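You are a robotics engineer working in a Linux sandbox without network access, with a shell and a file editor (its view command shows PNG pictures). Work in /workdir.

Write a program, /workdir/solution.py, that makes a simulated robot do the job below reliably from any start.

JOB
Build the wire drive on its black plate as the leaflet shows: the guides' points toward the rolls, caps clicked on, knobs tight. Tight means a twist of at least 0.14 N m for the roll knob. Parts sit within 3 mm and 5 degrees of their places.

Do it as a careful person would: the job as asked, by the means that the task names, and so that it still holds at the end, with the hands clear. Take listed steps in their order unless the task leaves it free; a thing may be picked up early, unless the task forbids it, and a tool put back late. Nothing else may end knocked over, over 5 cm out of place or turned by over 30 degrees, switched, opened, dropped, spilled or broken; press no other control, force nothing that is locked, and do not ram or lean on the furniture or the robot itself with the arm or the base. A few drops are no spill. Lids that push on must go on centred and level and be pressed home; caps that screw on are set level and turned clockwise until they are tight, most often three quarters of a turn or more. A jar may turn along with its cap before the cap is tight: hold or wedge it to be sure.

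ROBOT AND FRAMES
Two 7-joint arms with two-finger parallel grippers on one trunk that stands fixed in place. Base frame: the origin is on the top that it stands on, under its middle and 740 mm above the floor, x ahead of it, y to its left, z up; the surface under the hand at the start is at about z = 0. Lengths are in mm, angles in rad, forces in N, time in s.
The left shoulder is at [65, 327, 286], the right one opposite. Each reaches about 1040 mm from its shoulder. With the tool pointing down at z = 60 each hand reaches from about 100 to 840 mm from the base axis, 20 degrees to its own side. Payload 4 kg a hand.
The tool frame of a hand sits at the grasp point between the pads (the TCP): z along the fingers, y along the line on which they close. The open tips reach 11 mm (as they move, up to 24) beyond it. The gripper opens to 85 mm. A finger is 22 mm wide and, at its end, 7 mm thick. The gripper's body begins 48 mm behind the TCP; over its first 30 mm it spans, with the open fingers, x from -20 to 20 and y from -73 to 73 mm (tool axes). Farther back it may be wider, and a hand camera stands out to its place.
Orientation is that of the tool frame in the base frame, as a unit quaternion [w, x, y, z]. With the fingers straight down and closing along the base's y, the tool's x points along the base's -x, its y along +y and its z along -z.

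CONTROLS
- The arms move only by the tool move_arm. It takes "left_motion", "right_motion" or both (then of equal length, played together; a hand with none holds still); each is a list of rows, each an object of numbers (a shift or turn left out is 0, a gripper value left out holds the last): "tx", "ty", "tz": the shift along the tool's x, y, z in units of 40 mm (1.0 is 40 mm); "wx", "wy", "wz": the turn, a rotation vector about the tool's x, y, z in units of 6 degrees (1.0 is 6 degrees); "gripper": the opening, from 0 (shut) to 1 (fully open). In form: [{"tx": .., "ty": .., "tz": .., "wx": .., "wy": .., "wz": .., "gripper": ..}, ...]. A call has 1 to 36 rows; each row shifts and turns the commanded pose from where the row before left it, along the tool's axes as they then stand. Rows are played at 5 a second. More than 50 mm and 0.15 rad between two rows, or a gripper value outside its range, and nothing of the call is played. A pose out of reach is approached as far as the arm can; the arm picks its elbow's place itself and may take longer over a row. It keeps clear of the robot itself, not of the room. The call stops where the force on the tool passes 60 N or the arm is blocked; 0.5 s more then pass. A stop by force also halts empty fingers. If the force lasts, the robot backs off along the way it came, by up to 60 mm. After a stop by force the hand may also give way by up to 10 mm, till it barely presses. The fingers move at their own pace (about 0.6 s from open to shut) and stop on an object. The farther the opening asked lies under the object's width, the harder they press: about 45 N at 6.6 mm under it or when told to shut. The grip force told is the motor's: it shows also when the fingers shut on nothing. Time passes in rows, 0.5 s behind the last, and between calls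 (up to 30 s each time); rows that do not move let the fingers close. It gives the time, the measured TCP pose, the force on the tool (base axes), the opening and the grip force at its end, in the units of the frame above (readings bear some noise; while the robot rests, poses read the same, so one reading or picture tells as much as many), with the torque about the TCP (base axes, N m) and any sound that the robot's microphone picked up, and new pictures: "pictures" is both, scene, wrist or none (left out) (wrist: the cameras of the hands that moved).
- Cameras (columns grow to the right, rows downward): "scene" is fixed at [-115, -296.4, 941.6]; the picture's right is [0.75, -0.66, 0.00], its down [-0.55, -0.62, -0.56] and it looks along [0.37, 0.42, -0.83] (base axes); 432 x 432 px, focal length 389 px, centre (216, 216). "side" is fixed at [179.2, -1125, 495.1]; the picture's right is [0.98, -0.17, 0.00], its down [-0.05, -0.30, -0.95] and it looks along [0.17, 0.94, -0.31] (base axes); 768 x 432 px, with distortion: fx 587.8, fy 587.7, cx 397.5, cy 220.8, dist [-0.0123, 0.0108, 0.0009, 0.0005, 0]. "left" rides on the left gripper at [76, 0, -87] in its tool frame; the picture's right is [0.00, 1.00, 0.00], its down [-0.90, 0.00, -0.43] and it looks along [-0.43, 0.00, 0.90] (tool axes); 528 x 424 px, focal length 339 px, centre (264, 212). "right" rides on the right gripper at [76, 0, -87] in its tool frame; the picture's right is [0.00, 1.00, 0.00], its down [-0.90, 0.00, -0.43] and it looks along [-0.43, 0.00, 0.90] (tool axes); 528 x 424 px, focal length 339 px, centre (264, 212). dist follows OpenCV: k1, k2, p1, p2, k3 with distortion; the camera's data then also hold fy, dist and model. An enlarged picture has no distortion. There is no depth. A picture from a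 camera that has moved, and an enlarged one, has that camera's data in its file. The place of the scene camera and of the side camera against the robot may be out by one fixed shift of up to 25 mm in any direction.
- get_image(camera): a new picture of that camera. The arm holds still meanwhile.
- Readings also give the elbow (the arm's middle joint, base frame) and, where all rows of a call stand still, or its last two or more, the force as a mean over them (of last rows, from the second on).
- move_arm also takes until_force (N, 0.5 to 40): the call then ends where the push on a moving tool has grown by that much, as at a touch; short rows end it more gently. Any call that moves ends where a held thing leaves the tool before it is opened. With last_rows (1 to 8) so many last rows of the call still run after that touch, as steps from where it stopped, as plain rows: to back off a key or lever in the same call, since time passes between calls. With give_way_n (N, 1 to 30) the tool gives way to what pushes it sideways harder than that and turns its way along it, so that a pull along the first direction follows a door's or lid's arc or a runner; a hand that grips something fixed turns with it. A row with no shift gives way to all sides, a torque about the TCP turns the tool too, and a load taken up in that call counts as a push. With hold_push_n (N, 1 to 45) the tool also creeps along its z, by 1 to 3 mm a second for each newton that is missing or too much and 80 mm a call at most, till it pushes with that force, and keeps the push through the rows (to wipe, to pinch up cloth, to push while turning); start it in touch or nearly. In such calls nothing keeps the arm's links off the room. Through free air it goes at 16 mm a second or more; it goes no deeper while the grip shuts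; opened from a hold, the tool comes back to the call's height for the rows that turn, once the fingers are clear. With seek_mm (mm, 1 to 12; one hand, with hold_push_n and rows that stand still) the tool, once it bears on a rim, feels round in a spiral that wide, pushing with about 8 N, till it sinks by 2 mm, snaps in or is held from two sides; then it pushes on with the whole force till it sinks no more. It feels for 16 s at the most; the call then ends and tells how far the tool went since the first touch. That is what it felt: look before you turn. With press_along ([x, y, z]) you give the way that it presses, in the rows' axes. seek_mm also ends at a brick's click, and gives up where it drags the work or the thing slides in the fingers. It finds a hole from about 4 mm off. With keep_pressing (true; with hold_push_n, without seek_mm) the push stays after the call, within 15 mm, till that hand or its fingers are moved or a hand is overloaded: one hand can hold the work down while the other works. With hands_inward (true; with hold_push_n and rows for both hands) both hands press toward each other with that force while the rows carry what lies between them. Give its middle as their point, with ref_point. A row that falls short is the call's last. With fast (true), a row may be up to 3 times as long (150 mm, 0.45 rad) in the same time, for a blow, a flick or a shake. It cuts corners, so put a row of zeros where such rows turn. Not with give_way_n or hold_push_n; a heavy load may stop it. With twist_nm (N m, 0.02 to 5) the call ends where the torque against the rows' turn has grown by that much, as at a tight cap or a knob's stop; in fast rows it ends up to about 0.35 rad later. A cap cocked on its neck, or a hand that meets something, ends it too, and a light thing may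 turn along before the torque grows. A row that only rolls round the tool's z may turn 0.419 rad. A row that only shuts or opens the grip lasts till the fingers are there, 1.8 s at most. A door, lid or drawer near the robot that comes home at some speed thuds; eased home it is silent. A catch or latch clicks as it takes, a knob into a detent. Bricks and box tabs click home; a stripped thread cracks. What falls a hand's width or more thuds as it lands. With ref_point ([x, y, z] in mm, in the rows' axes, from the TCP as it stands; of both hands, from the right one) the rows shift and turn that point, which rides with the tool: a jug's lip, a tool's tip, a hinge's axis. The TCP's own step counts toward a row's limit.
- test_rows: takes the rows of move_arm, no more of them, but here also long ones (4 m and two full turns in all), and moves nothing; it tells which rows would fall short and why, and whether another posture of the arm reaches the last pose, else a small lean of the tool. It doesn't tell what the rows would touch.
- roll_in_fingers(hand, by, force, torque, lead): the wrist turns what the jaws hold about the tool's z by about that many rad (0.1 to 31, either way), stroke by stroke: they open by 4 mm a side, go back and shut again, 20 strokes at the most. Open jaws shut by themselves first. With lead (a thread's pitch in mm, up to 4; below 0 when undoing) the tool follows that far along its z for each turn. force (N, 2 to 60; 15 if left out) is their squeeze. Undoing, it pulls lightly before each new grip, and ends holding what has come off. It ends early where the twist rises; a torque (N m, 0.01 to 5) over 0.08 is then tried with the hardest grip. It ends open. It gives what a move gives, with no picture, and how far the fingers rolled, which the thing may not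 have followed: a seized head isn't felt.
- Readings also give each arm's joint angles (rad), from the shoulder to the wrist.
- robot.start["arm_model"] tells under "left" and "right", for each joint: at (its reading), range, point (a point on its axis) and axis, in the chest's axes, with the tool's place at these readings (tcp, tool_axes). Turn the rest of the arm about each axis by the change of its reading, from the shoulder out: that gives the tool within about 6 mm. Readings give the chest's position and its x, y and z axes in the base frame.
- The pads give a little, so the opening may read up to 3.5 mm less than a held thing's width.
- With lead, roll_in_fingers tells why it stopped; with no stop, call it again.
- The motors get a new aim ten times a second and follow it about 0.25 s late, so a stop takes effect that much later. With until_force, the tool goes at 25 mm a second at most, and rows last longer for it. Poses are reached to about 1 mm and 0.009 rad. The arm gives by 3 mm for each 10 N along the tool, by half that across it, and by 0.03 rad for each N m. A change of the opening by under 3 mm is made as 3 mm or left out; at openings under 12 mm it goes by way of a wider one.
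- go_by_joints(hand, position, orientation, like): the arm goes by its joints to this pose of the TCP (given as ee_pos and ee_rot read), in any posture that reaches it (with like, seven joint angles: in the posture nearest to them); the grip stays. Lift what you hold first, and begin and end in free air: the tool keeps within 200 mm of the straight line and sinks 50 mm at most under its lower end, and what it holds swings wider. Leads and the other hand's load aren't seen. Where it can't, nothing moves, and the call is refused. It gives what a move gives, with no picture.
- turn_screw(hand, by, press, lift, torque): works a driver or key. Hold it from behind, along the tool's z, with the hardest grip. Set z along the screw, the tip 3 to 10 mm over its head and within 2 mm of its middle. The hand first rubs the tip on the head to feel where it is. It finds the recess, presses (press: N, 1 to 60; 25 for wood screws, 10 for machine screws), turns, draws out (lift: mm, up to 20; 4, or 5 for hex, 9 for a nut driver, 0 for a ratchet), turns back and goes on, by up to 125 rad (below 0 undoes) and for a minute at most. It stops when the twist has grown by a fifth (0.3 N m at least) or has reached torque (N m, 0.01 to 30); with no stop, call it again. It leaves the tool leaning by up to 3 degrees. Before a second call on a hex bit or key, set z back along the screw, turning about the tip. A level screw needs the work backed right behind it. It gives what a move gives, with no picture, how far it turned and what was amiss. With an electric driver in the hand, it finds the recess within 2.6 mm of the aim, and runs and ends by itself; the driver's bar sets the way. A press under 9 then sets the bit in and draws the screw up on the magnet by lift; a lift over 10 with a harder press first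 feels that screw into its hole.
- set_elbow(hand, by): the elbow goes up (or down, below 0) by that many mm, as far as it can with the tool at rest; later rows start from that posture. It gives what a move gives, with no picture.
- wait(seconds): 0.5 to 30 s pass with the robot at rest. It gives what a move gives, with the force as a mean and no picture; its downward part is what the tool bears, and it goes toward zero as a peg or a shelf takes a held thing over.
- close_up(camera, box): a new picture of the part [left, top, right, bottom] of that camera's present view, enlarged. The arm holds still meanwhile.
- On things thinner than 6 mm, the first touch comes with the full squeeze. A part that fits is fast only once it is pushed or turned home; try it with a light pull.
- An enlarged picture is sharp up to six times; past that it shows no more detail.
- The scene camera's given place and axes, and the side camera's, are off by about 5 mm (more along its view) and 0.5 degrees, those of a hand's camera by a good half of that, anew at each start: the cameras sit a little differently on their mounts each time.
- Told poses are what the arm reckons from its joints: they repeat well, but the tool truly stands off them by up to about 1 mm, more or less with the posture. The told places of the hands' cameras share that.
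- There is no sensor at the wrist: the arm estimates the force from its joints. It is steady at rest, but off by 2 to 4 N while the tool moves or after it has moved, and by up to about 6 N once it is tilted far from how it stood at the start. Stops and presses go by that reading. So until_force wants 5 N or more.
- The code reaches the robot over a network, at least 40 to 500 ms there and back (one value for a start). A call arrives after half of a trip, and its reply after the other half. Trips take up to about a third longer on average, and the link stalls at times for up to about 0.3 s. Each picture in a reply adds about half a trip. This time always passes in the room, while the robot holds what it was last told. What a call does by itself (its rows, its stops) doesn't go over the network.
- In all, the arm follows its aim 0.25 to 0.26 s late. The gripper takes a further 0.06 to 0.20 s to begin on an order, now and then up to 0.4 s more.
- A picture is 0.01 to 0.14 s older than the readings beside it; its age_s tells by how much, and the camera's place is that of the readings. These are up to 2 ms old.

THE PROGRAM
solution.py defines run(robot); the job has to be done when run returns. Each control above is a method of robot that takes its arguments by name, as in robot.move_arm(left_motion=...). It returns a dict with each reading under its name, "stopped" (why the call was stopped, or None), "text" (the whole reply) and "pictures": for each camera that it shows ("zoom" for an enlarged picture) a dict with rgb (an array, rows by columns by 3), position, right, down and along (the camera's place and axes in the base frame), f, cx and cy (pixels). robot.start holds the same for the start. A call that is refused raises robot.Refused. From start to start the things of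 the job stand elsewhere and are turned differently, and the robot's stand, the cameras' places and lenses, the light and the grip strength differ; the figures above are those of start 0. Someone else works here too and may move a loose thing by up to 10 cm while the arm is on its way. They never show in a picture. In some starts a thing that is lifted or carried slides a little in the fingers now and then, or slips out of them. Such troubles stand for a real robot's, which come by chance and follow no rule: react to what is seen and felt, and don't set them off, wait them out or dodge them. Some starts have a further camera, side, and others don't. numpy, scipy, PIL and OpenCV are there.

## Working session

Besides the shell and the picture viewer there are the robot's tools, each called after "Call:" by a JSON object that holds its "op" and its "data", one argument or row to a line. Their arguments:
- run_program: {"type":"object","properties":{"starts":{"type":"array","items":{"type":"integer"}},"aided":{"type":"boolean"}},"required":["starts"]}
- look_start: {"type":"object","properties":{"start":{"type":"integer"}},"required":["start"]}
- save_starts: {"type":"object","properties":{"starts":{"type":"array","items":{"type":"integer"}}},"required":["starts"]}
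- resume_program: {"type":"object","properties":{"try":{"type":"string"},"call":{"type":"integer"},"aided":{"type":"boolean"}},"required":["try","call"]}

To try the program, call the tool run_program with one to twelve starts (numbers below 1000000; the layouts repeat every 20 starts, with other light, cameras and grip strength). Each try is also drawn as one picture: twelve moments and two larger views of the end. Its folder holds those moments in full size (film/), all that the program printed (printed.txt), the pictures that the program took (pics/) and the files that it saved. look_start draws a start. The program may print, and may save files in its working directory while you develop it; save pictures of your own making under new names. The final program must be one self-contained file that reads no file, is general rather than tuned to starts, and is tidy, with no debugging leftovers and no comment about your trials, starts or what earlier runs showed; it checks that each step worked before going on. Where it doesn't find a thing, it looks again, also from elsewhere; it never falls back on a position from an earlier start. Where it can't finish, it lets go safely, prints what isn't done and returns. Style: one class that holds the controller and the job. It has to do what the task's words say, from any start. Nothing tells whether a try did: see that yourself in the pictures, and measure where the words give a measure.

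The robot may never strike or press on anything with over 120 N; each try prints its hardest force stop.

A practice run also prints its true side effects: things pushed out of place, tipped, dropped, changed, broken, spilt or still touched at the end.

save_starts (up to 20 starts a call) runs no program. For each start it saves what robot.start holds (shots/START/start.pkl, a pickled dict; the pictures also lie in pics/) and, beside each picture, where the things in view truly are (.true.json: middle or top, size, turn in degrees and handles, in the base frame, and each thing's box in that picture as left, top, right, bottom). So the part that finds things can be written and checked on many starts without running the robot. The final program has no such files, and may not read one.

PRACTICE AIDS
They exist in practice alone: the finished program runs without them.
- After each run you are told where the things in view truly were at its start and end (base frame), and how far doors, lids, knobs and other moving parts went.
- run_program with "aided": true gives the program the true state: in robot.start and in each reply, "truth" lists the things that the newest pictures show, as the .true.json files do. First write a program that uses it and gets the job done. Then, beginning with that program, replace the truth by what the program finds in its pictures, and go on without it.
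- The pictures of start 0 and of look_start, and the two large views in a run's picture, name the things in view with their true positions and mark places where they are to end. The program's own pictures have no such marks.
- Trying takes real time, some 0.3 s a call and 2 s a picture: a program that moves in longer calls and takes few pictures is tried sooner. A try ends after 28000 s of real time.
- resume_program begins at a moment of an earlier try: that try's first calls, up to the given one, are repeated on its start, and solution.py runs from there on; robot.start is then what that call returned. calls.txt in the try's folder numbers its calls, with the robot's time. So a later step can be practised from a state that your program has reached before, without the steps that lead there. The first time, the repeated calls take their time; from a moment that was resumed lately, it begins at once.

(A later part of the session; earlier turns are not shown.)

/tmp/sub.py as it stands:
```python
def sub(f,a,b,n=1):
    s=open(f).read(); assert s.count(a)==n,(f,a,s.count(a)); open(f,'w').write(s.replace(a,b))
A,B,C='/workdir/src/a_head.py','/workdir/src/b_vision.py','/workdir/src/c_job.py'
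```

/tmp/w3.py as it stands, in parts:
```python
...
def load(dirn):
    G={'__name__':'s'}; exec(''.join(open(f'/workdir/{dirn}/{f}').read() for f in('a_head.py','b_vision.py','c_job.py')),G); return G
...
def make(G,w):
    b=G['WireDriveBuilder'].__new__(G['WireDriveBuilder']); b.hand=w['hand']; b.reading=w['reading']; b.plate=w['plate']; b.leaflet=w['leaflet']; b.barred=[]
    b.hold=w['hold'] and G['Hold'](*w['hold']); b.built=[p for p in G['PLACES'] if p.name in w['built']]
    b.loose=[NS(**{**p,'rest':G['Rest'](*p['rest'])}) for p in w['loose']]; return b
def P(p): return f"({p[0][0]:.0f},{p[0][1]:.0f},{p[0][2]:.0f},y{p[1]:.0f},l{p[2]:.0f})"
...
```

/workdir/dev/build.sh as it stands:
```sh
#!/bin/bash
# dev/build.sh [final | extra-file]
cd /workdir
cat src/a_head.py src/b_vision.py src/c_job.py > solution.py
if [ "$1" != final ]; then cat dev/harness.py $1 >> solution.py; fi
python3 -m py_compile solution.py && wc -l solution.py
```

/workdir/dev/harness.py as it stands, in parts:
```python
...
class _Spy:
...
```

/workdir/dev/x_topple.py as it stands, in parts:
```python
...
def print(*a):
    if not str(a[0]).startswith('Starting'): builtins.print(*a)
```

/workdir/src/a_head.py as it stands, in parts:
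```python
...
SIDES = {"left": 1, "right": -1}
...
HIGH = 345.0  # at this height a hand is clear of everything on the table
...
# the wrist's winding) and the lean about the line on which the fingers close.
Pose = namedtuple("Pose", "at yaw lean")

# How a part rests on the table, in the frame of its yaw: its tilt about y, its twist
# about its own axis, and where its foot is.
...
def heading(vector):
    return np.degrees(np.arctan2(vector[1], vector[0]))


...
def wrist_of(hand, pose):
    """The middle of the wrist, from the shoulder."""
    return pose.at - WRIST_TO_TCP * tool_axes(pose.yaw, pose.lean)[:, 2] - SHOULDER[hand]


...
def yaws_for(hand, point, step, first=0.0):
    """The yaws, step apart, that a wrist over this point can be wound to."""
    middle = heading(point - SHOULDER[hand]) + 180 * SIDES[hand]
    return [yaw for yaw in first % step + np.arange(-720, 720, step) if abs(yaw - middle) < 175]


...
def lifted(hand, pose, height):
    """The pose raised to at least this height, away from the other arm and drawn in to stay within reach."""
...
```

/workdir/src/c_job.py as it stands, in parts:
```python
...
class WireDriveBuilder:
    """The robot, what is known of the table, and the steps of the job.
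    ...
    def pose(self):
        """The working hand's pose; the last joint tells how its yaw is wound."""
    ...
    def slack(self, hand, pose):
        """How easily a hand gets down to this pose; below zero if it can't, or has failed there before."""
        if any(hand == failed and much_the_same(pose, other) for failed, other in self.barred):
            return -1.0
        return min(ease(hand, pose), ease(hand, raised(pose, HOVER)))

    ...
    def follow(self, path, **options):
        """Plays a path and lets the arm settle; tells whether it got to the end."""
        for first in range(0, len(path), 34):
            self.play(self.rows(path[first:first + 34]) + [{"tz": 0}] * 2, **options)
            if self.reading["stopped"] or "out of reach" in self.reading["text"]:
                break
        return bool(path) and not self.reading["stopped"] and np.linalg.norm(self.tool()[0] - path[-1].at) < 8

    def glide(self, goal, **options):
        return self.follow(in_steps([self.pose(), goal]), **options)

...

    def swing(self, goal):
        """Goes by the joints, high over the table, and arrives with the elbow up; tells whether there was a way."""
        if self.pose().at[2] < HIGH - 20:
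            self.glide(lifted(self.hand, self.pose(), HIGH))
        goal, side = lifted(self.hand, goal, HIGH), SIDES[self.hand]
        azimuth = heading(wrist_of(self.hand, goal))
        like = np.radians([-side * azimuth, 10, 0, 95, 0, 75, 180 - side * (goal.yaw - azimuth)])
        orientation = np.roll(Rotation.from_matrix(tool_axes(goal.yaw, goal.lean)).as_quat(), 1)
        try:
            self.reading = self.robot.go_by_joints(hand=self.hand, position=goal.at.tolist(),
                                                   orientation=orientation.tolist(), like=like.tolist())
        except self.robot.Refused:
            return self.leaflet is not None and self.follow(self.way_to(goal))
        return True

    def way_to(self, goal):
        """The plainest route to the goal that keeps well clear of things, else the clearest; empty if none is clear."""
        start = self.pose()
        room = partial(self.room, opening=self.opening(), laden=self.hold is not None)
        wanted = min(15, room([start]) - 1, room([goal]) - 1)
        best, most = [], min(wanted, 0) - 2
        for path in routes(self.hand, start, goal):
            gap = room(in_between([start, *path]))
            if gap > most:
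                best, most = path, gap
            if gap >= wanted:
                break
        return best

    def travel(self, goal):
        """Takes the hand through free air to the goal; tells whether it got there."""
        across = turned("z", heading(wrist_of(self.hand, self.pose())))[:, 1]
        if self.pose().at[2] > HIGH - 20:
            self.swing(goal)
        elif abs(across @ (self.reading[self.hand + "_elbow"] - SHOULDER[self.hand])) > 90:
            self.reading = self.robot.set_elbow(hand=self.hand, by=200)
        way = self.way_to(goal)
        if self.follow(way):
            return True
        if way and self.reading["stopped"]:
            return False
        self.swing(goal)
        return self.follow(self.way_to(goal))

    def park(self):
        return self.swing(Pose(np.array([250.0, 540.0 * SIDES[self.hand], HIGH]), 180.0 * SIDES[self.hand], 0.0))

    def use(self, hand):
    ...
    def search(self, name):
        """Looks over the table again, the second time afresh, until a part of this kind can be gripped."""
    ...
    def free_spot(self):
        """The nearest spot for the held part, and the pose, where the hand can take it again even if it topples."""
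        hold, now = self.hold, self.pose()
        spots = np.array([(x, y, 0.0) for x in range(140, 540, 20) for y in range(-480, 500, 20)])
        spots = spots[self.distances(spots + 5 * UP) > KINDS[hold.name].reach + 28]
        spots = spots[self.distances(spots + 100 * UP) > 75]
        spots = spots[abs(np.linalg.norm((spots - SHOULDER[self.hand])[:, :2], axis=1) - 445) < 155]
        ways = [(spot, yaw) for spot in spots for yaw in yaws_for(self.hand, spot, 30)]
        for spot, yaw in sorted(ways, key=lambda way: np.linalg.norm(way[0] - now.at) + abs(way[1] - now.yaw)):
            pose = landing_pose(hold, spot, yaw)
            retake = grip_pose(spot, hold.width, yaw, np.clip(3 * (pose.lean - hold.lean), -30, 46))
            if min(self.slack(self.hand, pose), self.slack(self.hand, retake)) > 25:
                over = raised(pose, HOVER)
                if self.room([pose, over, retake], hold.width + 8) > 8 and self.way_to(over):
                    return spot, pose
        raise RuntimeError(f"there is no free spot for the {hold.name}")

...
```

```bash
cd /workdir; grep -v "fit_edges\|tumbled" runs/037_start7/log.txt | sed -n '/^ 166 /,/^ 215 /p' | grep " > \(move\|set_\|go_b\)\|REFUSED\|!!\|TRAVEL" | cut -c1-200 | head -60; python3 - <<'E'
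import pickle,glob
s=pickle.load(open(glob.glob('/workdir/shots/*/start.pkl')[0],'rb'))
for h in ('left','right'):
    print(h, s['arm_model'][h] if 0 else [(j['range'],j['axis']) for j in s['arm_model'][h]['joints']] if 'joints' in s['arm_model'][h] else s['arm_model'][h])
E
```

```text
 166  302.8       > move r 4  [360.8 -200.6 120.8] F [0.7 0.7 0.4] w 16.1 j 2.8 -0.5 2.3 2.2 0.5 0.7 -2.5 
 166  302.8       TRAVEL P(293.6,115.1,158.7,y-269.8,l-0.2)
 167  303.9         > set_ r 0 {'by': 200} [360.9 -200.4 120.9] F [1.0 -0.1 0.4] w 16.1 j 2.9 -0.4 2.4 2.2 0.4 0.7 -2.4 {'right hand out of reach, approached as far as the arm can': 'row 1'}
 168  306.0         > move r 14  [366.2 -56.6 143.2] F [-0.2 0.2 0.7] w 16.1 j 3.1 -0.8 1.9 1.9 0.8 1.1 -3.1 {'right hand out of reach, approached as far as the arm can': 'row 7 (row 7: joint 1, 7 at 
 169  308.2         > move r 8  [365.7 -57.5 344.4] F [0.4 -0.1 0.5] w 16.1 j 3.0 -0.6 1.7 1.5 0.6 1.6 -2.8 
 169  308.2         REFUSED go_by_joints it found no way there; nothing moved
 170  309.4         > move r 8  [360.8 -27.3 345.0] F [0.3 -0.4 1.0] w 16.1 j 3.1 -0.6 1.6 1.4 0.6 1.6 -2.9 {'right hand out of reach, approached as far as the arm can': 'row 2 (row 2: joint 1 at its 
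 171  310.2         > move r 9  [359.5 -26.3 341.9] F [1.0 -0.3 1.4] w 16.1 j 3.1 -0.6 1.6 1.5 0.6 1.6 -2.9 {'right hand out of reach, approached as far as the arm can': 'row 1 (row 1: joint 1 at its 
 171  310.2       !! the hand can't get there with the inlet guide
 171  310.2     !! the hand can't get there with the inlet guide
 172  311.4     > move r 3  [359.6 -26.2 341.9] F [0.6 0.0 1.1] w 16.1 j 3.1 -0.6 1.6 1.5 0.6 1.6 -2.9 
 172  311.4       TRAVEL P(360.0,-199.7,120.7,y-270.0,l-0.2)
 172  311.4         REFUSED go_by_joints it found no way there; nothing moved
 173  313.6         > move r 7  [360.0 -199.4 345.3] F [1.4 0.5 0.9] w 16.1 j 2.3 -0.5 1.3 1.7 0.5 1.6 -2.6 
 174  315.8         > move r 8  [359.3 -200.6 121.6] F [0.3 -0.4 0.2] w 16.1 j 2.6 -0.7 1.9 2.2 0.8 0.9 -2.8 
 176  315.8       TRAVEL P(360.8,-200.7,120.7,y-270.0,l-0.2)
 177  318.3         > set_ r 0 {'by': 200} [360.0 -200.7 121.3] F [0.9 0.5 -0.4] w 16.1 j 2.9 -0.4 2.4 2.2 0.4 0.7 -2.4 {'right hand out of reach, approached as far as the arm can': 'row 1'}
 178  319.6         > move r 3  [360.6 -201.0 120.0] F [0.5 0.8 -0.3] w 16.1 j 2.9 -0.4 2.4 2.2 0.4 0.7 -2.4 
 179  321.0       > move r 4  [360.8 -200.2 76.4] F [0.6 -0.3 0.6] w 16.1 j 3.0 -0.5 2.5 2.2 0.6 0.6 -2.6 
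 180  323.0       > move r 3 {'until_force': 6} [360.6 -201.1 50.8] F [1.3 1.0 2.5] w 16.1 j 3.0 -0.6 2.6 2.3 0.7 0.5 -2.6 {'stopped': 'stopped in row 1 (right hand): the force on the tool changed by 
 181  324.0       > move r 1  [361.4 -200.4 50.8] F [1.6 0.7 1.5] w 24.8 j 3.0 -0.6 2.6 2.3 0.7 0.5 -2.6 
 182  325.4       > move r 4  [360.4 -200.8 120.6] F [0.8 -0.3 1.4] w 24.8 j 2.9 -0.4 2.3 2.2 0.5 0.7 -2.5 
 182  325.4     TRAVEL P(360.0,-200.0,120.9,y-225.0,l0.0)
 183  326.6       > set_ r 0 {'by': 200} [360.5 -200.6 120.6] F [0.7 -0.2 1.2] w 24.8 j 2.9 -0.4 2.4 2.2 0.4 0.7 -2.4 {'right hand out of reach, approached as far as the arm can': 'row 1'}
 184  329.0       > move r 9  [359.9 -200.7 120.5] F [1.1 0.2 0.8] w 24.8 j 2.7 -0.5 2.1 2.2 0.6 0.8 -1.8 
 186  329.0       TRAVEL P(360.0,-196.4,123.3,y-269.6,l22.0)
 187  332.6         > set_ r 0 {'by': 200} [360.1 -200.2 120.3] F [1.0 -0.3 1.0] w 24.8 j 2.9 -0.4 2.4 2.2 0.5 0.7 -1.6 {'right hand out of reach, approached as far as the arm can': 'row 1'}
 188  335.4         > move r 9  [360.8 -197.8 124.4] F [1.4 -0.1 0.4] w 24.8 j 3.1 -0.8 2.0 2.0 0.9 1.3 -3.1 
 189  336.2       > move r 4 {'until_force': 12} [360.7 -197.8 124.4] F [1.4 0.0 0.3] w 24.8 j 3.1 -0.8 2.0 2.0 0.9 1.3 -3.1 {'right hand out of reach, approached as far as the arm can': 'row 1 (row 1
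 190  337.0       > move r 1  [360.7 -197.8 124.4] F [1.3 -0.1 0.4] w 24.8 j 3.1 -0.8 2.0 2.0 0.9 1.3 -3.1 
 191  338.4       > move r 3  [360.7 -197.8 124.4] F [0.7 -0.1 0.3] w 24.8 j 3.1 -0.8 2.0 2.0 0.9 1.3 -3.1 
 191  338.4       !! the fingers missed the inlet guide
 191  338.4     !! the fingers missed the inlet guide
 192  339.8     > move r 4  [359.6 -196.0 164.1] F [-0.2 -1.1 -0.2] w 24.8 j 3.0 -0.7 2.0 2.0 0.8 1.4 -3.0 
 192  339.8       TRAVEL P(358.8,-165.5,228.6,y-270.0,l25.0)
 193  340.9         > set_ r 0 {'by': 200} [359.9 -196.5 163.8] F [-0.3 -1.0 0.3] w 24.8 j 3.0 -0.7 2.0 2.0 0.8 1.4 -3.0 {'right hand out of reach, approached as far as the arm can': 'row 1'}
 194  342.5         > move r 4  [358.8 -167.1 229.3] F [-0.1 0.6 0.9] w 24.8 j 3.1 -0.7 1.8 1.8 0.8 1.7 -3.1 
 195  342.5     TRAVEL P(360.5,-200.3,120.9,y-225.0,l0.0)
 196  343.8       > set_ r 0 {'by': 200} [358.8 -167.2 229.3] F [-0.2 0.6 0.9] w 24.8 j 3.1 -0.7 1.8 1.8 0.8 1.7 -3.1 {'right hand out of reach, approached as far as the arm can': 'row 1'}
 197  346.2       > move r 9  [360.8 -198.5 120.8] F [1.2 -0.3 1.3] w 24.8 j 2.6 -1.0 1.5 2.2 1.1 1.3 -2.4 
 199  346.2       TRAVEL P(360.2,-205.0,123.3,y-89.6,l22.0)
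 200  351.2         > set_ r 0 {'by': 200} [360.6 -198.9 120.5] F [0.8 0.3 0.7] w 24.8 j 3.0 -0.4 2.4 2.2 0.4 0.7 -1.6 {'right hand out of reach, approached as far as the arm can': 'row 1'}
 201  356.1         > move r 21  [360.3 -205.1 124.0] F [0.4 0.4 0.0] w 24.8 j 2.2 -1.0 1.6 2.3 1.0 0.8 0.4 
 202  359.9       > move r 4 {'until_force': 12} [360.6 -204.8 53.0] F [0.7 -0.2 1.2] w 24.8 j 2.3 -1.1 1.8 2.4 1.3 0.7 0.2 
 203  360.9       > move r 1  [360.7 -204.9 53.0] F [0.7 -0.4 1.1] w 16.1 j 2.3 -1.1 1.8 2.4 1.3 0.7 0.2 
 204  362.4       > move r 4  [360.2 -204.9 122.6] F [0.7 0.9 -0.9] w 16.1 j 2.2 -1.0 1.6 2.3 1.0 0.8 0.4 
 204  362.4     TRAVEL P(380.0,-204.3,123.0,y-90.0,l21.9)
 205  366.6       > set_ r 0 {'by': 200} [359.6 -205.0 122.5] F [1.1 0.8 0.2] w 16.1 j 2.8 -0.4 2.8 2.3 -0.5 0.6 2.0 {'right hand out of reach, approached as far as the arm can': 'row 1'}
 206  367.8       > move r 3  [380.1 -204.2 123.2] F [1.3 0.4 -0.8] w 16.1 j 2.8 -0.4 2.7 2.2 -0.4 0.6 1.9 
 208  367.8     TRAVEL P(379.3,-204.2,123.0,y-90.0,l21.9)
 209  369.7       > move r 3  [380.2 -204.3 123.2] F [1.2 0.3 -0.5] w 16.1 j 2.7 -0.4 2.7 2.2 -0.4 0.6 1.9 
 210  371.1     > move r 4  [378.8 -204.4 77.8] F [-0.3 0.6 0.7] w 16.1 j 2.7 -0.6 2.6 2.3 -0.3 0.4 1.8 
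 211  373.1     > move r 3 {'until_force': 6} [379.2 -204.1 52.7] F [0.5 0.7 1.8] w 16.1 j 2.7 -0.6 2.6 2.3 -0.3 0.3 1.8 {'stopped': 'stopped in row 1 (right hand): the force on the tool changed by as
 212  374.1     > move r 1  [379.2 -204.1 52.6] F [0.7 1.0 1.2] w 24.8 j 2.7 -0.6 2.6 2.3 -0.3 0.3 1.8 
 213  375.6     > move r 4  [379.1 -204.6 122.6] F [0.4 0.8 -1.4] w 24.8 j 2.6 -0.4 2.5 2.2 -0.3 0.5 1.7 
 213  375.6     TRAVEL P(380.0,-200.0,120.9,y-135.0,l0.0)
 214  378.4       > move r 9  [380.4 -199.5 121.5] F [0.6 0.5 0.7] w 24.8 j 3.1 -0.4 2.6 2.1 0.3 0.7 0.1 
left {'at': [-0.64193, 0.48904, -1.25629, 1.41249, 0.46286, 1.56678, 2.56319], 'range': [[-3.05433, 3.05433], [-2.19911, 2.19911], [-3.05433, 3.05433], [0.03491, 2.53073], [-3.05433, 3.05433], [-2.04204, 2.04204], [-3.05433, 3.05433]], 'point': [[60.0, 330.0, -128.3], [56.8, 334.3, 0.0], [132.1, 398.6, 185.8], [208.2, 453.0, 374.3], [379.6, 334.3, 376.3], [468.3, 276.3, 375.8], [468.1, 276.1, 208.4]], 'axis': [[0.0, 0.0, -1.0], [-0.5987, 0.801, 0.0], [0.3763, 0.2812, 0.8828], [0.4872, 0.7504, -0.4467], [0.8375, -0.5464, -0.0043], [0.5464, 0.8375, -0.0002], [-0.0003, 0.0, -1.0]], 'slides': [False, False, False, False, False, False, False], 'tcp': [468.1, 276.1, 66.3], 'tool_axes': [[-1.0, -0.0003, 0.0003], [-0.0003, 1.0, 0.0], [-0.0003, 0.0, -1.0]]}
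right {'at': [0.58887, 0.28728, -0.18361, 1.56312, 0.05655, 1.29503, 2.36091], 'range': [[-3.05433, 3.05433], [-2.19911, 2.19911], [-3.05433, 3.05433], [0.03491, 2.53073], [-3.05433, 3.05433], [-2.04204, 2.04204], [-3.05433, 3.05433]], 'point': [[60.0, -330.0, -128.3], [63.0, -334.5, 0.0], [116.1, -306.7, 201.8], [161.3, -269.0, 403.9], [299.5, -123.3, 347.7], [371.9, -51.5, 319.0], [372.2, -51.5, 151.5]], 'axis': [[0.0, 0.0, 1.0], [-0.5555, 0.8315, 0.0], [-0.2356, -0.1574, -0.959], [-0.6917, 0.7203, 0.0517], [-0.6844, -0.6768, 0.2712], [-0.7036, 0.7106, -0.0026], [-0.0026, 0.0011, 1.0]], 'slides': [False, False, False, False, False, False, False], 'tcp': [372.6, -51.7, 9.5], 'tool_axes': [[-1.0, 0.0002, -0.0026], [0.0002, 1.0, -0.0011], [0.0026, -0.0011, -1.0]]}
```

```bash
cd /workdir; sed -n 88,98p runs/037_start7/calls.txt | cut -c1-200; grep -n "= \[\[" runs/037_start7/log.txt | head -4 | cut -c1-200; echo; sed -n 340,348p runs/037_start3/calls.txt | cut -c1-200; grep -n "= \[\[" runs/037_start3/log.txt | head -4 | cut -c1-200; tail -5 trials.txt | cut -c1-200
```

```text
88 176.2 s move_arm
89 177.3 s move_arm
90 178.7 s move_arm
91 179.9 s set_elbow
92 182.6 s move_arm
93 184.7 s move_arm
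94 185.7 s move_arm
95 186.5 s move_arm
96 187.8 s move_arm
97 190.1 s move_arm
98 192.3 s move_arm
46:  39   64.6     = [[276.25  40.12  50.   -90.07] [ 2.4  -0.18  1.29] [0.44 1.7  7.76]]
64:  51   94.2     = [[275.76  39.88  50.   -89.84] [ 0.6   1.51 -2.84] [ 1.38 -1.21  1.56]]
65:  51   94.2   = [[275.76  39.88  50.   -89.84] [462.   67.    0.  -90.6] [<drive gear [303.8 230. ]> <roll gear [422.5 345.4]> <roll gear [189.5 422.9]> <knob [247.9 336.1]> <middle guide [184.1 34

340 750.7 s move_arm
341 751.7 s move_arm
342 753.1 s move_arm
343 756.6 s move_arm
344 757.7 s move_arm
345 758.6 s move_arm
346 759.5 s move_arm
347 760.7 s move_arm
348 761.6 s set_elbow
46:  39   62.7     = [[326.17  90.31  50.   -89.86] [ 0.8  -0.59  7.03] [ 2.22 -5.32 -2.1 ]]
64:  51   91.8     = [[326.22  89.93  50.   -89.99] [ 1.19 -0.38  0.61] [0.6  1.41 1.96]]
65:  51   91.8   = [[326.22  89.93  50.   -89.99] [487.  59.   0. -95.] [<drive gear [282.5 385.7]> <roll gear [400.1 398.6]> <roll gear [288.8 529.4]> <roll gear [282.8 292. ]> <middle guide [471.9 5
5/2 z1 0.0 z2 0.0 d 0.2,0.4 t 0 sh 0.97 ok
8/1.5 z1 -0.0 z2 -0.0 d 0.2,0.3 t 0 sh 0.98 ok
8/3 z1 13.5 z2 8.1 d -1.0,1.0 t 7 sh 0.46 BAD
5/2 z1 -0.4 z2 -0.4 d -0.0,0.3 t 0 sh 0.51 BAD
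END the plain roll doesn't show in the fingers as it should
```

```bash
cd /workdir; cat > /tmp/flip.py <<'E'
import glob,re,sys
for d in sorted(glob.glob('/workdir/runs/0*_*')):
    if int(d.split('/')[-1][:3])<int(sys.argv[1]): continue
    try: L=open(d+'/log.txt').read().split('\n')
    except Exception: continue
    st={'l':(0,0),'r':(0,0)}; last=''; ctx=''
    for l in L:
        if 'TRAVEL' in l: last=l.split('TRAVEL')[1]
        m=re.search(r'\b(PUT_DOWN|PICK|GRASP|LINE_UP|LOOK_ROUND|SEARCH_PLATE|SEARCH|CONFIRM|CALIBRATE|RECOVER)\b',l)
        if m: ctx=m[1]
        m=re.search(r'> (\w+) (l|r) .* j ((\S+ ){7})',l+' ')
        if not m: continue
        j=list(map(float,m[3].split())); h=m[2]
        s=(int(abs(j[4])>1.9 and j[5]<0), int(abs(j[2])>1.9))
        if s!=st[h] and int(l.split()[0])>6:
            print(d.split('/')[-1],l.split()[0],h,m[1],'wrist' if s[0] else '-','shoulder' if s[1] else '-',ctx,last,m[3])
        st[h]=s
E
python3 /tmp/flip.py 28 | cut -c1-160
```

```text
028_start1 225 r set_ wrist - CALIBRATE  P(355.0,-224.3,229.2,y-210.0,l25.0) 0.5 0.3 -0.5 2.5 -2.0 -0.7 0.7 
028_start1 241 r move - - CALIBRATE  P(454.0,-229.3,98.0,y-210.0,l30.0) 1.1 0.7 0.7 2.3 -2.1 -0.0 1.0 
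028_start1 244 r move wrist - CALIBRATE  P(454.0,-229.3,98.0,y-210.0,l30.0) 1.0 0.5 0.6 2.3 -2.2 -0.2 1.2 
028_start1 248 r go_b - - CALIBRATE  P(454.0,-229.3,98.0,y-210.0,l30.0) -0.8 -0.1 0.0 1.8 0.0 1.4 0.8 
028_start8 117 l move wrist - CALIBRATE  P(446.6,236.8,108.5,y120.0,l30.0) -0.2 0.5 -0.1 2.3 2.0 -0.5 -0.9 
028_start8 121 l move - - CALIBRATE  P(446.5,238.2,108.5,y120.0,l30.0) -0.3 0.6 -0.2 2.3 1.7 -0.4 -0.6 
028_start8 125 l move wrist - CALIBRATE  P(446.5,238.2,108.5,y120.0,l30.0) -0.2 0.5 -0.0 2.3 2.0 -0.5 -0.9 
028_start8 129 l move - - CALIBRATE  P(387.3,-92.7,99.7,y120.0,l30.0) 0.8 0.6 -0.1 2.1 1.9 -0.0 -1.7 
028_start8 138 l move wrist - CALIBRATE  P(387.4,-92.3,99.7,y120.0,l30.0) 1.1 0.4 0.4 2.0 2.3 -0.3 -2.1 
028_start8 179 l move - - CALIBRATE  P(188.1,-80.9,98.0,y60.0,l30.0) 0.7 0.7 -0.3 2.2 1.9 -0.3 -0.8 
028_start8 182 l move wrist - CALIBRATE  P(188.1,-80.9,98.0,y60.0,l30.0) 0.8 0.5 -0.2 2.2 2.0 -0.4 -1.0 
028_start8 208 l move - - CALIBRATE  P(419.7,-148.6,97.9,y210.0,l-35.0) 1.3 1.4 1.7 1.1 1.7 -1.8 -3.1 
029_start1 263 r move wrist - CALIBRATE  P(503.3,-401.5,102.3,y-100.0,l-44.0) 0.9 1.2 1.3 1.7 2.7 -1.0 -1.4 
029_start1 273 r move - shoulder CALIBRATE  P(501.0,-421.0,96.6,y-301.4,l0.0) 0.4 1.5 2.1 1.8 1.7 -1.9 -3.1 
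029_start1 275 r go_b - - CALIBRATE  P(501.0,-421.0,96.6,y-301.4,l0.0) -0.0 0.3 0.3 1.3 -0.1 1.5 -1.8 
029_start2 252 l move wrist - CALIBRATE  P(269.1,-317.7,110.5,y75.0,l0.0) 1.4 1.1 0.5 0.7 2.7 -1.4 -2.4 
029_start2 255 l move - - CALIBRATE  P(268.5,-304.9,102.2,y90.0,l46.0) 1.1 0.8 -0.0 1.8 1.1 -0.4 -0.7 
030_start14 389 l move wrist - PUT_DOWN  P(221.5,82.5,116.5,y60.0,l50.0) 0.6 0.3 0.6 2.3 2.2 -1.3 -0.5 
030_start14 394 l move - - PUT_DOWN  P(220.0,81.3,116.3,y60.0,l50.0) 0.5 0.8 0.4 2.4 1.9 -1.1 0.2 
030_start14 397 l move wrist - PUT_DOWN  P(220.0,81.3,116.3,y60.0,l50.0) 0.5 0.7 0.5 2.4 2.0 -1.2 -0.0 
030_start14 412 l go_b - - PICK  P(207.6,62.2,97.6,y240.4,l38.0) 1.5 0.3 0.0 1.5 0.4 1.8 -2.5 
033_start87 313 r move wrist - PICK  P(160.0,240.0,121.0,y-195.0,l0.0) 1.2 0.9 -0.5 1.2 -2.8 -1.1 1.2 
033_start87 321 r move - - PUT_DOWN  P(160.0,227.5,118.6,y-90.0,l70.0) 1.4 1.0 0.3 2.4 -2.8 1.5 3.0 
033_start87 330 r move wrist - PICK  P(160.0,240.0,121.0,y-195.0,l0.0) 1.2 0.9 -0.4 1.2 -2.8 -1.1 1.2 
033_start87 334 r move - - GRASP  P(160.0,259.0,98.3,y-90.8,l22.0) 1.0 1.0 -0.7 1.7 -1.9 -0.5 2.3 
033_start87 336 r move wrist - GRASP  P(160.0,259.0,98.3,y-90.8,l22.0) 0.9 0.9 -0.8 1.7 -2.1 -0.6 2.5 
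033_start87 338 r move - - PUT_DOWN  P(160.0,228.6,119.2,y-90.0,l70.0) 1.4 1.0 0.3 2.4 -2.8 1.5 3.0 
033_start87 347 r move wrist - PICK  P(160.0,240.0,121.0,y-195.0,l0.0) 1.2 0.9 -0.5 1.2 -2.8 -1.1 1.2 
033_start87 355 r move - - PUT_DOWN  P(160.0,227.3,118.8,y-90.0,l70.0) 1.5 1.0 0.3 2.4 -2.8 1.5 3.0 
033_start87 364 r move wrist - PICK  P(160.0,240.0,121.0,y-195.0,l0.0) 1.2 0.9 -0.5 1.3 -2.8 -1.1 1.2 
033_start87 385 r move - - PUT_DOWN  P(160.0,229.4,119.6,y-90.0,l70.0) 1.4 0.9 0.3 2.4 -2.8 1.5 3.0 
033_start87 394 r move wrist - PICK  P(160.0,240.0,121.0,y-195.0,l0.0) 1.2 0.9 -0.5 1.2 -2.8 -1.1 1.2 
033_start87 402 r move - - PUT_DOWN  P(160.0,227.8,119.2,y-90.0,l70.0) 1.4 1.0 0.3 2.4 -2.8 1.5 3.0 
033_start87 411 r move wrist - PICK  P(160.0,240.0,121.0,y-195.0,l0.0) 1.2 0.8 -0.4 1.2 -2.8 -1.1 1.2 
033_start87 415 r move - - GRASP  P(158.9,258.6,98.3,y-90.7,l22.0) 0.9 0.9 -0.7 1.7 -1.9 -0.5 2.3 
033_start87 417 r move wrist - GRASP  P(158.9,258.6,98.3,y-90.7,l22.0) 0.9 0.9 -0.8 1.7 -2.1 -0.6 2.5 
033_start87 419 r move - - PUT_DOWN  P(160.0,227.5,119.3,y-90.0,l70.0) 1.4 0.9 0.2 2.4 -2.8 1.4 3.0 
033_start87 428 r move wrist - PICK  P(160.0,240.0,121.0,y-195.0,l0.0) 1.2 0.8 -0.4 1.3 -2.8 -1.1 1.2 
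033_start87 436 r move - - PUT_DOWN  P(160.0,227.7,119.4,y-90.0,l70.0) 1.4 0.9 0.2 2.4 -2.8 1.4 3.0 
033_start87 445 r move wrist - PICK  P(160.0,240.0,121.0,y-195.0,l0.0) 1.2 0.9 -0.4 1.3 -2.8 -1.1 1.2 
033_start87 453 r move - - PUT_DOWN  P(160.0,227.6,119.4,y-90.0,l70.0) 1.3 0.9 0.2 2.4 -2.8 1.4 3.1 
033_start87 462 r move wrist - PICK  P(160.0,240.0,121.0,y-195.0,l0.0) 1.2 0.9 -0.5 1.2 -2.8 -1.1 1.2 
033_start87 470 r move - - PUT_DOWN  P(160.0,228.8,119.1,y-90.0,l70.0) 1.3 0.9 0.2 2.4 -2.8 1.4 3.1 
033_start87 479 r move wrist - PICK  P(160.0,240.0,121.0,y-195.0,l0.0) 1.2 0.9 -0.4 1.2 -2.8 -1.1 1.2 
033_start87 487 r move - - PUT_DOWN  P(160.0,226.8,119.1,y-90.0,l70.0) 1.4 1.0 0.2 2.4 -2.8 1.5 3.0 
034_start11 78 r move wrist - LOOK_ROUND  P(166.0,53.8,228.9,y-60.0,l25.0) 1.1 0.2 0.1 2.1 2.6 -0.8 -1.7 
034_start11 87 r move - - PUT_DOWN  P(206.2,-50.7,116.1,y-60.0,l70.0) 0.1 0.9 -0.0 2.4 1.9 -1.1 0.2 
034_start11 90 r move wrist - PUT_DOWN  P(205.7,-50.7,116.7,y-60.0,l70.0) 0.1 0.9 -0.0 2.3 2.0 -1.1 0.1 
034_start11 91 r move - - PUT_DOWN  P(205.7,-50.7,116.7,y-60.0,l70.0) 0.1 1.1 -0.0 2.3 1.9 -1.1 0.3 
034_start11 95 r move wrist - PICK  P(200.0,-40.0,120.9,y-60.0,l0.0) 1.8 0.4 0.9 2.2 2.7 -0.7 -1.6 
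034_start11 103 r move - shoulder LINE_UP  P(394.8,64.9,158.8,y-180.0,l0.2) 1.5 1.5 2.0 1.5 1.7 -2.1 -3.1 
034_start11 106 r move - - LINE_UP  P(394.8,64.9,158.8,y-180.0,l0.2) 1.5 1.5 1.9 1.6 1.7 -1.9 -3.1 
034_start11 107 r move - shoulder LINE_UP  P(394.8,64.9,158.8,y-180.0,l0.2) 1.5 1.5 2.0 1.6 1.6 -2.0 -3.1 
034_start11 109 r move - - LINE_UP  P(394.8,64.9,158.8,y-180.0,l0.2) 1.5 1.5 1.9 1.6 1.7 -1.9 -3.0 
034_start11 117 r move - shoulder PICK  P(223.2,83.5,121.0,y-180.0,l0.0) 1.6 1.5 2.1 1.6 1.7 -2.1 -3.1 
034_start11 119 r go_b - - PICK  P(223.2,83.5,121.0,y-180.0,l0.0) 1.4 0.3 0.2 1.4 -0.1 1.5 -1.1 
036_start19 139 r move wrist - PICK  P(400.0,120.0,120.9,y-90.0,l0.0) 1.3 0.9 0.8 1.4 2.5 -1.2 -2.0 
036_start19 160 r move - shoulder PICK  P(269.6,129.2,121.0,y-180.0,l0.0) 1.7 1.5 2.0 1.8 1.8 -2.0 -3.0 
036_start19 161 r move wrist shoulder PICK  P(269.6,129.2,121.0,y-180.0,l0.0) 1.7 1.3 2.1 1.6 2.0 -2.1 -3.1 
036_start19 162 r go_b - - PICK  P(269.6,129.2,121.0,y-180.0,l0.0) 1.3 0.5 0.3 1.1 -0.1 1.6 -1.0 
036_start2 166 r move wrist - PICK  P(160.0,100.0,120.9,y-60.0,l0.0) 1.9 0.7 0.9 1.8 2.5 -1.0 -1.8 
036_start2 458 r go_b - - PUT_DOWN  P(159.8,99.9,120.3,y-60.0,l-0.2) -0.9 -0.1 -0.0 1.8 0.0 1.4 0.8 
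036_start7 98 r move - shoulder PUT_DOWN  P(340.0,-219.8,107.2,y-90.0,l68.1) -1.2 1.6 -2.2 2.1 0.6 1.1 0.5 
036_start7 99 r move - - PUT_DOWN  P(340.0,-219.8,107.2,y-90.0,l68.1) -1.4 1.9 -1.6 2.2 0.9 1.0 1.0 
037_start12 141 l move wrist - PUT_DOWN  P(500.7,250.9,111.6,y90.0,l70.0) -0.2 0.9 0.4 1.7 2.0 -1.7 -0.4 
037_start12 142 l move - - PUT_DOWN  P(500.7,250.9,111.6,y90.0,l70.0) -0.2 1.1 0.4 1.7 1.9 -1.7 -0.3 
037_start12 146 l move wrist - PUT_DOWN  P(500.7,250.9,111.6,y90.0,l70.0) -0.2 1.0 0.4 1.7 2.0 -1.7 -0.3 
037_start12 151 l move - - GRASP  P(499.9,245.0,98.3,y270.4,l-22.0) 0.7 1.4 1.8 1.9 1.8 -2.0 -3.1 
037_start12 184 l move wrist - PUT_DOWN  P(472.2,404.5,101.7,y150.0,l70.0) -1.9 0.9 -1.7 2.3 2.8 -0.2 -1.7 
037_start12 185 l go_b - - PUT_DOWN  P(404.5,472.2,101.7,y300.0,l70.0) 0.6 0.7 0.6 1.6 0.7 1.7 -2.2 
037_start3 335 l move wrist - PICK  P(500.0,420.0,120.9,y195.0,l0.0) 0.4 0.7 1.0 1.8 2.4 -1.0 -2.5 
037_start3 343 l move - shoulder LINE_UP  P(344.2,14.7,158.4,y270.0,l0.0) 1.1 1.5 2.1 1.8 1.8 -2.1 -3.1 
037_start3 349 l move wrist - PUT_DOWN  P(439.7,259.8,120.4,y210.0,l0.0) 1.0 1.3 1.9 2.0 2.0 -1.7 -2.6 
037_start3 359 l move - shoulder PICK  P(440.0,260.0,120.9,y255.0,l0.0) 0.9 1.5 2.1 2.0 1.8 -2.0 -3.1 
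037_start3 364 l move wrist - GRASP  P(439.6,259.7,120.9,y120.3,l0.0) 1.1 1.1 1.7 2.0 2.0 -1.5 -1.1 
037_start3 365 l move - - GRASP  P(439.6,259.7,120.9,y120.3,l0.0) 1.0 1.2 1.6 2.1 1.9 -1.4 -1.1 
037_start3 367 l move wrist - GRASP  P(439.6,259.7,120.9,y120.3,l0.0) 1.1 1.1 1.7 2.0 2.0 -1.5 -1.1 
037_start3 380 l move wrist shoulder CONFIRM  P(344.5,15.0,158.9,y180.0,l-0.0) 1.6 0.9 2.0 1.4 2.2 -2.0 -3.1 
037_start3 381 l go_b - - CONFIRM  P(344.5,15.0,158.9,y180.0,l-0.0) -0.9 -0.1 -0.0 1.8 -0.0 1.4 0.8 
037_start7 77 r set_ - shoulder PUT_DOWN  P(340.0,-232.1,116.6,y-90.0,l70.0) 1.7 -1.4 2.0 2.2 0.2 0.7 1.8 
037_start7 92 r move - - LINE_UP  P(293.6,114.8,159.6,y0.2,l-0.1) 3.1 -1.0 1.6 1.9 1.1 1.4 0.7 
037_start7 101 r set_ - shoulder PUT_DOWN  P(360.0,-200.7,121.6,y-30.0,l-0.0) 2.9 -0.4 2.4 2.2 0.5 0.7 1.8 
037_start7 117 r move - - LINE_UP  P(293.6,114.3,159.3,y-89.8,l0.3) 3.1 -1.0 1.6 1.9 1.1 1.4 -0.4 
037_start7 126 r set_ - shoulder PUT_DOWN  P(359.3,-200.0,121.2,y-90.0,l0.2) 3.0 -0.4 2.6 2.2 0.3 0.7 0.9 
037_start7 143 r move - - LINE_UP  P(293.9,114.8,159.3,y-179.8,l-0.2) 3.1 -1.0 1.6 1.9 1.0 1.4 -1.7 
037_start7 152 r set_ - shoulder PUT_DOWN  P(360.7,-199.4,121.3,y-180.0,l-0.2) 3.0 -0.4 2.5 2.2 0.4 0.7 -0.8 
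037_start7 168 r move - - LINE_UP  P(293.6,115.1,158.7,y-269.8,l-0.2) 3.1 -0.8 1.9 1.9 0.8 1.1 -3.1 
037_start7 177 r set_ - shoulder PUT_DOWN  P(360.8,-200.7,120.7,y-270.0,l-0.2) 2.9 -0.4 2.4 2.2 0.4 0.7 -2.4 
037_start7 194 r move - - LOOK_ROUND  P(358.8,-165.5,228.6,y-270.0,l25.0) 3.1 -0.7 1.8 1.8 0.8 1.7 -3.1 
037_start7 200 r set_ - shoulder GRASP  P(360.2,-205.0,123.3,y-89.6,l22.0) 3.0 -0.4 2.4 2.2 0.4 0.7 -1.6 
037_start7 201 r move - - GRASP  P(360.2,-205.0,123.3,y-89.6,l22.0) 2.2 -1.0 1.6 2.3 1.0 0.8 0.4 
037_start7 205 r set_ - shoulder PUT_DOWN  P(380.0,-204.3,123.0,y-90.0,l21.9) 2.8 -0.4 2.8 2.3 -0.5 0.6 2.0 
037_start7 252 r move - - GRASP  P(379.4,-204.2,123.3,y-89.6,l22.0) 2.3 -0.7 1.9 2.2 0.5 0.6 0.9 
037_start7 253 r set_ - shoulder PUT_DOWN  P(380.0,-204.1,123.6,y-90.0,l21.8) 2.9 -0.4 2.9 2.2 -0.5 0.6 2.0 
037_start7 393 r move - - GRASP  P(379.7,-204.6,123.3,y-89.8,l22.0) 2.3 -0.7 1.9 2.2 0.5 0.6 1.0 
037_start7 394 r move - shoulder GRASP  P(379.7,-204.6,123.3,y-89.8,l22.0) 2.5 -0.8 2.3 2.3 0.6 0.3 0.9 
037_start7 406 r move - - PICK  P(184.1,348.5,121.0,y-120.0,l0.0) 3.1 -1.2 1.6 1.7 1.3 1.3 -0.2 
```

```bash
cd /workdir; cp -r src dev/src_before_038; python3 - <<'E'
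exec(open('/tmp/sub.py').read())
sub(C,'''    def swing(self, goal):
        """Goes by the joints, high over the table, and arrives with the elbow up; tells whether there was a way."""
        if self.pose().at[2] < HIGH - 20:
            self.glide(lifted(self.hand, self.pose(), HIGH))
        goal, side = lifted(self.hand, goal, HIGH), SIDES[self.hand]
        azimuth = heading(wrist_of(self.hand, goal))
        like''','''    def raise_elbow(self):
        self.reading = self.robot.set_elbow(hand=self.hand, by=200)

    def by_joints(self, goal):
        """Goes by the joints and arrives with the elbow up; tells whether there was a way."""
        side, azimuth = SIDES[self.hand], heading(wrist_of(self.hand, goal))
        like''')
sub(C,'''        except self.robot.Refused:
            return self.leaflet is not None and self.follow(self.way_to(goal))
        return True
''','''        except self.robot.Refused:
            return False
        return True

    def swing(self, goal):
        """Goes high over the table to the goal; an arm that is too twisted for that is set right where it parks."""
        if self.pose().at[2] < HIGH - 20:
            self.glide(lifted(self.hand, self.pose(), HIGH))
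        goal = lifted(self.hand, goal, HIGH)
        arrived = self.by_joints(goal)
        if arrived or self.leaflet is None:
            return arrived
        self.follow(self.way_to(PARKED[self.hand]))
        self.raise_elbow()
        self.by_joints(PARKED[self.hand])
        return self.by_joints(goal) or self.follow(self.way_to(goal))
''')
sub(C,'''            self.reading = self.robot.set_elbow(hand=self.hand, by=200)
        way =''','''            self.raise_elbow()
        way =''')
sub(C,'''        return self.swing(Pose(np.array([250.0, 540.0 * SIDES[self.hand], HIGH]), 180.0 * SIDES[self.hand], 0.0))
''','''        return self.swing(PARKED[self.hand])
''')
sub(A,'''Pose = namedtuple("Pose", "at yaw lean")
''','''Pose = namedtuple("Pose", "at yaw lean")
PARKED = {hand: Pose(np.array([250.0, 540.0 * side, HIGH]), 180.0 * side, 0.0) for hand, side in SIDES.items()}
''')
sub(C,'''        ways = [(spot, yaw) for spot in spots for yaw in yaws_for(self.hand, spot, 30)]
''','''        for _, failed in self.barred:
            spots = spots[np.linalg.norm((spots - failed.at)[:, :2], axis=1) > 45]
        ways = [(spot, yaw) for spot in spots for yaw in yaws_for(self.hand, spot, 30)]
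''')
sub(C,'''            if min(self.slack(self.hand, pose), self.slack(self.hand, retake)) > 25:
''','''            cramped = abs(pose.lean) > 40 and np.linalg.norm(wrist_of(self.hand, pose)) < 400
            if not cramped and min(self.slack(self.hand, pose), self.slack(self.hand, retake)) > 25:
''')
E
cat /tmp/w3.py; ls data | head -30
```

```text
import pickle,glob,sys,numpy as np
from types import SimpleNamespace as NS
def load(dirn):
    G={'__name__':'s'}; exec(''.join(open(f'/workdir/{dirn}/{f}').read() for f in('a_head.py','b_vision.py','c_job.py')),G); return G
N,O=load('src'),load('dev/src_035')
def make(G,w):
    b=G['WireDriveBuilder'].__new__(G['WireDriveBuilder']); b.hand=w['hand']; b.reading=w['reading']; b.plate=w['plate']; b.leaflet=w['leaflet']; b.barred=[]
    b.hold=w['hold'] and G['Hold'](*w['hold']); b.built=[p for p in G['PLACES'] if p.name in w['built']]
    b.loose=[NS(**{**p,'rest':G['Rest'](*p['rest'])}) for p in w['loose']]; return b
def P(p): return f"({p[0][0]:.0f},{p[0][1]:.0f},{p[0][2]:.0f},y{p[1]:.0f},l{p[2]:.0f})"
if __name__=='__main__':
  tot=0
  for f in sorted(glob.glob('/workdir/data/ways_*.pkl')):
    for w in pickle.load(open(f,'rb')):
        n,o=make(N,w),make(O,w); g=N['Pose'](*w['goal']); s=n.pose(); tot+=1
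        pn,po=n.way_to(g),o.way_to(O['Pose'](*w['goal']))
        room=lambda p:n.room(p,n.opening(),laden=n.hold is not None)
        wanted=min(15,room([s])-1,room([g])-1)
        ro=room(N['in_between']([s,*po])); rn=room(N['in_between']([s,*pn])) if pn else np.nan
        same=pn and len(pn)==len(po) and all(np.allclose(a.at,b.at) for a,b in zip(pn,po))
        if not same or rn<min(wanted,3):
            print(f[19:-4],w['n'],w['hand'][0],P(s),P(g),f"want {wanted:.0f} old {ro:.0f} n{len(po)} z{max(p.at[2] for p in po):.0f} new {rn:.0f}",pn and f"n{len(pn)} z{max(p.at[2] for p in pn):.0f}",'same' if same else '')
  print(tot)
confirms.pkl
f29.pkl
insp.pkl
retakes.pkl
sought_035_start100.pkl
sought_035_start104.pkl
sought_035_start109.pkl
sought_035_start110.pkl
sought_035_start97.pkl
sought_035_start98.pkl
ways_031_start10.pkl
ways_031_start11.pkl
ways_034_start10.pkl
ways_034_start19.pkl
ways_034_start7.pkl
ways_035_start104.pkl
ways_035_start96.pkl
ways_035_start97.pkl
ways_035_start98.pkl
ways_035_start99.pkl
```

```bash
cd /workdir; cat > /tmp/fs.py <<'E'
import sys,time; sys.path.insert(0,'/tmp')
from w3 import *
O=load('dev/src_before_038')
from collections import Counter
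res=Counter()
for f in sorted(glob.glob('/workdir/data/ways_*.pkl')):
    W=[w for w in pickle.load(open(f,'rb')) if 9<=len(w['built'])<=11 or (len(w['built'])<3 and 'ways_035' not in f)]
    for w in W[::max(1,len(W)//3)][:3]:
        for foot,lean in (((-33,0,17.5),90),((-12.5,0,-7.7),150),((20,0,35),-45)):
            out=[]
            for G in (O,N):
                b=make(G,w); b.hold=G['Hold']('inlet guide',np.array(foot),lean,0,16)
                if b.pose().at[2]<90: out=None;break
                t=time.time()
                try:
                    spot,pose=b.free_spot(); out.append(f"{P(pose)} span {np.linalg.norm(G['wrist_of'](b.hand,pose)):.0f} {time.time()-t:.1f}s")
                except RuntimeError as e: out.append(f'NONE {time.time()-t:.1f}s')
            if out:
                res[tuple(o[:4]=='NONE' for o in out)]+=1
                if out[0][:20]!=out[1][:20] or 'NONE' in out[1]: print(f[19:-4],w['n'],w['hand'][0],lean,*out,sep=' | ')
print(res)
E
python3 /tmp/fs.py
```

```text
031_start10 | 30 | l | -45 | (331,155,39,y30,l-45) span 297 0.0s | (175,51,39,y60,l-45) span 470 0.0s
031_start11 | 77 | l | 150 | (412,215,35,y210,l70) span 314 0.1s | (460,291,35,y270,l70) span 538 0.1s
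031_start11 | 77 | l | -45 | (440,171,39,y270,l-45) span 386 0.0s | (460,171,39,y270,l-45) span 405 0.0s
031_start11 | 451 | r | 90 | (186,49,46,y-60,l70) span 329 0.0s | (308,160,46,y-180,l70) span 510 0.4s
031_start11 | 451 | r | 150 | (185,52,35,y-60,l70) span 333 0.0s | (311,160,35,y-180,l70) span 513 0.4s
034_start10 | 30 | l | -45 | (331,155,39,y30,l-45) span 297 0.0s | (175,51,39,y60,l-45) span 470 0.0s
034_start10 | 147 | r | 90 | (409,-214,46,y-210,l70) span 310 0.2s | (360,-292,46,y-90,l70) span 415 0.4s
034_start10 | 147 | r | 150 | (375,-288,35,y-120,l70) span 307 0.4s | (360,-289,35,y-90,l70) span 417 0.3s
034_start19 | 121 | l | 90 | (429,174,46,y210,l70) span 350 0.0s | (454,209,46,y240,l70) span 467 0.0s
034_start19 | 121 | l | 150 | (452,175,35,y210,l70) span 362 0.0s | (455,212,35,y240,l70) span 469 0.0s
034_start7 | 30 | l | 90 | (380,212,46,y90,l70) span 388 0.1s | (400,212,46,y90,l70) span 404 0.1s
034_start7 | 30 | l | 150 | (380,209,35,y90,l70) span 390 0.1s | (400,209,35,y90,l70) span 407 0.1s
034_start7 | 83 | r | 90 | (429,-214,46,y-210,l70) span 316 0.1s | (400,-188,46,y-270,l70) span 567 0.1s
034_start7 | 83 | r | 150 | (340,-229,35,y-90,l70) span 368 0.3s | (400,-191,35,y-270,l70) span 567 0.1s
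034_start7 | 151 | r | 90 | (429,-214,46,y-210,l70) span 316 0.1s | (400,-188,46,y-270,l70) span 567 0.1s
034_start7 | 151 | r | 150 | (340,-229,35,y-90,l70) span 368 0.2s | (400,-191,35,y-270,l70) span 567 0.1s
035_start104 | 454 | l | 90 | (206,31,46,y60,l70) span 324 0.1s | (346,231,46,y60,l70) span 477 0.2s
035_start104 | 454 | l | 150 | (185,-32,35,y60,l70) span 326 0.1s | (345,228,35,y60,l70) span 478 0.2s
035_start96 | 229 | l | 90 | (206,31,46,y60,l70) span 324 0.1s | (346,171,46,y60,l70) span 461 0.1s
035_start96 | 229 | l | 150 | (185,-32,35,y60,l70) span 326 0.1s | (480,169,35,y90,l70) span 463 0.2s
035_start96 | 246 | l | -45 | (391,485,39,y330,l-45) span 301 0.0s | (435,469,39,y300,l-45) span 423 0.0s
035_start96 | 268 | l | 90 | (389,214,46,y210,l70) span 304 0.0s | (434,269,46,y240,l70) span 410 0.0s
035_start96 | 268 | l | 150 | (392,215,35,y210,l70) span 308 0.0s | (435,272,35,y240,l70) span 412 0.0s
035_start97 | 277 | r | 90 | (354,-269,46,y-240,l70) span 371 0.2s | (400,-248,46,y-270,l70) span 522 0.1s
035_start97 | 277 | r | 150 | (355,-292,35,y-240,l70) span 357 0.2s | (400,-251,35,y-270,l70) span 523 0.2s
035_start97 | 327 | l | 90 | (309,466,46,y150,l70) span 312 0.0s | (334,451,46,y120,l70) span 416 0.0s
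035_start97 | 327 | l | 150 | (312,465,35,y150,l70) span 315 0.0s | (335,428,35,y120,l70) span 400 0.0s
035_start99 | 261 | r | 90 | (349,94,46,y-150,l70) span 311 0.1s | (400,-308,46,y-270,l70) span 481 0.1s
Counter({(False, False): 90})
```

```bash
cd /workdir; python3 - <<'E'
exec(open('/tmp/sub.py').read())
sub(C,'''        for _, failed in self.barred:
            spots = spots[np.linalg.norm((spots - failed.at)[:, :2], axis=1) > 45]
        ways = [(spot, yaw) for spot in spots for yaw in yaws_for(self.hand, spot, 30)]
        for spot, yaw in sorted(ways, key=lambda way: np.linalg.norm(way[0] - now.at) + abs(way[1] - now.yaw)):
''','''        costs = np.linalg.norm(spots - now.at, axis=1)
        for _, failed in self.barred:
            costs += 500 * (np.linalg.norm((spots - failed.at)[:, :2], axis=1) < 45)
        ways = [(cost + abs(yaw - now.yaw), spot, yaw) for cost, spot in zip(costs, spots)
                for yaw in yaws_for(self.hand, spot, 30)]
        for _, spot, yaw in sorted(ways, key=lambda way: way[0]):
''')
E
python3 /tmp/fs.py | tail -3
cat > dev/x_untwist.py <<'E'
def run(robot):
    b = WireDriveBuilder.__new__(WireDriveBuilder)
    b.robot = _Spy(robot); b.reading = robot.start; b.loose = []; b.barred = []; b.built = []; b.hold = None; b.sounds = ''
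    if abs(robot.start['right_ee_pos'][1]) < 300:
        b.hand = 'right'; b.plate = np.array([275.76, 39.88, 50., -89.84]); b.leaflet = np.array([462., 67., 0., -90.6]); goal = Pose(np.array([293.6, 114.8, 159.6]), 0.2, 0.0)
    else:
        b.hand = 'left'; b.plate = np.array([326.22, 89.93, 50., -89.99]); b.leaflet = np.array([487., 59., 0., -95.]); goal = Pose(np.array([344.2, 14.7, 158.4]), 270.0, 0.0)
    print(b.travel(goal))
    print('\n'.join(l[:230] for l in _LOG))
E
dev/build.sh dev/x_untwist.py
```

```text
035_start97 | 327 | l | 150 | (312,465,35,y150,l70) span 315 0.0s | (335,428,35,y120,l70) span 400 0.0s
035_start99 | 261 | r | 90 | (349,94,46,y-150,l70) span 311 0.1s | (400,-308,46,y-270,l70) span 481 0.1s
Counter({(False, False): 90})
1718 solution.py
```

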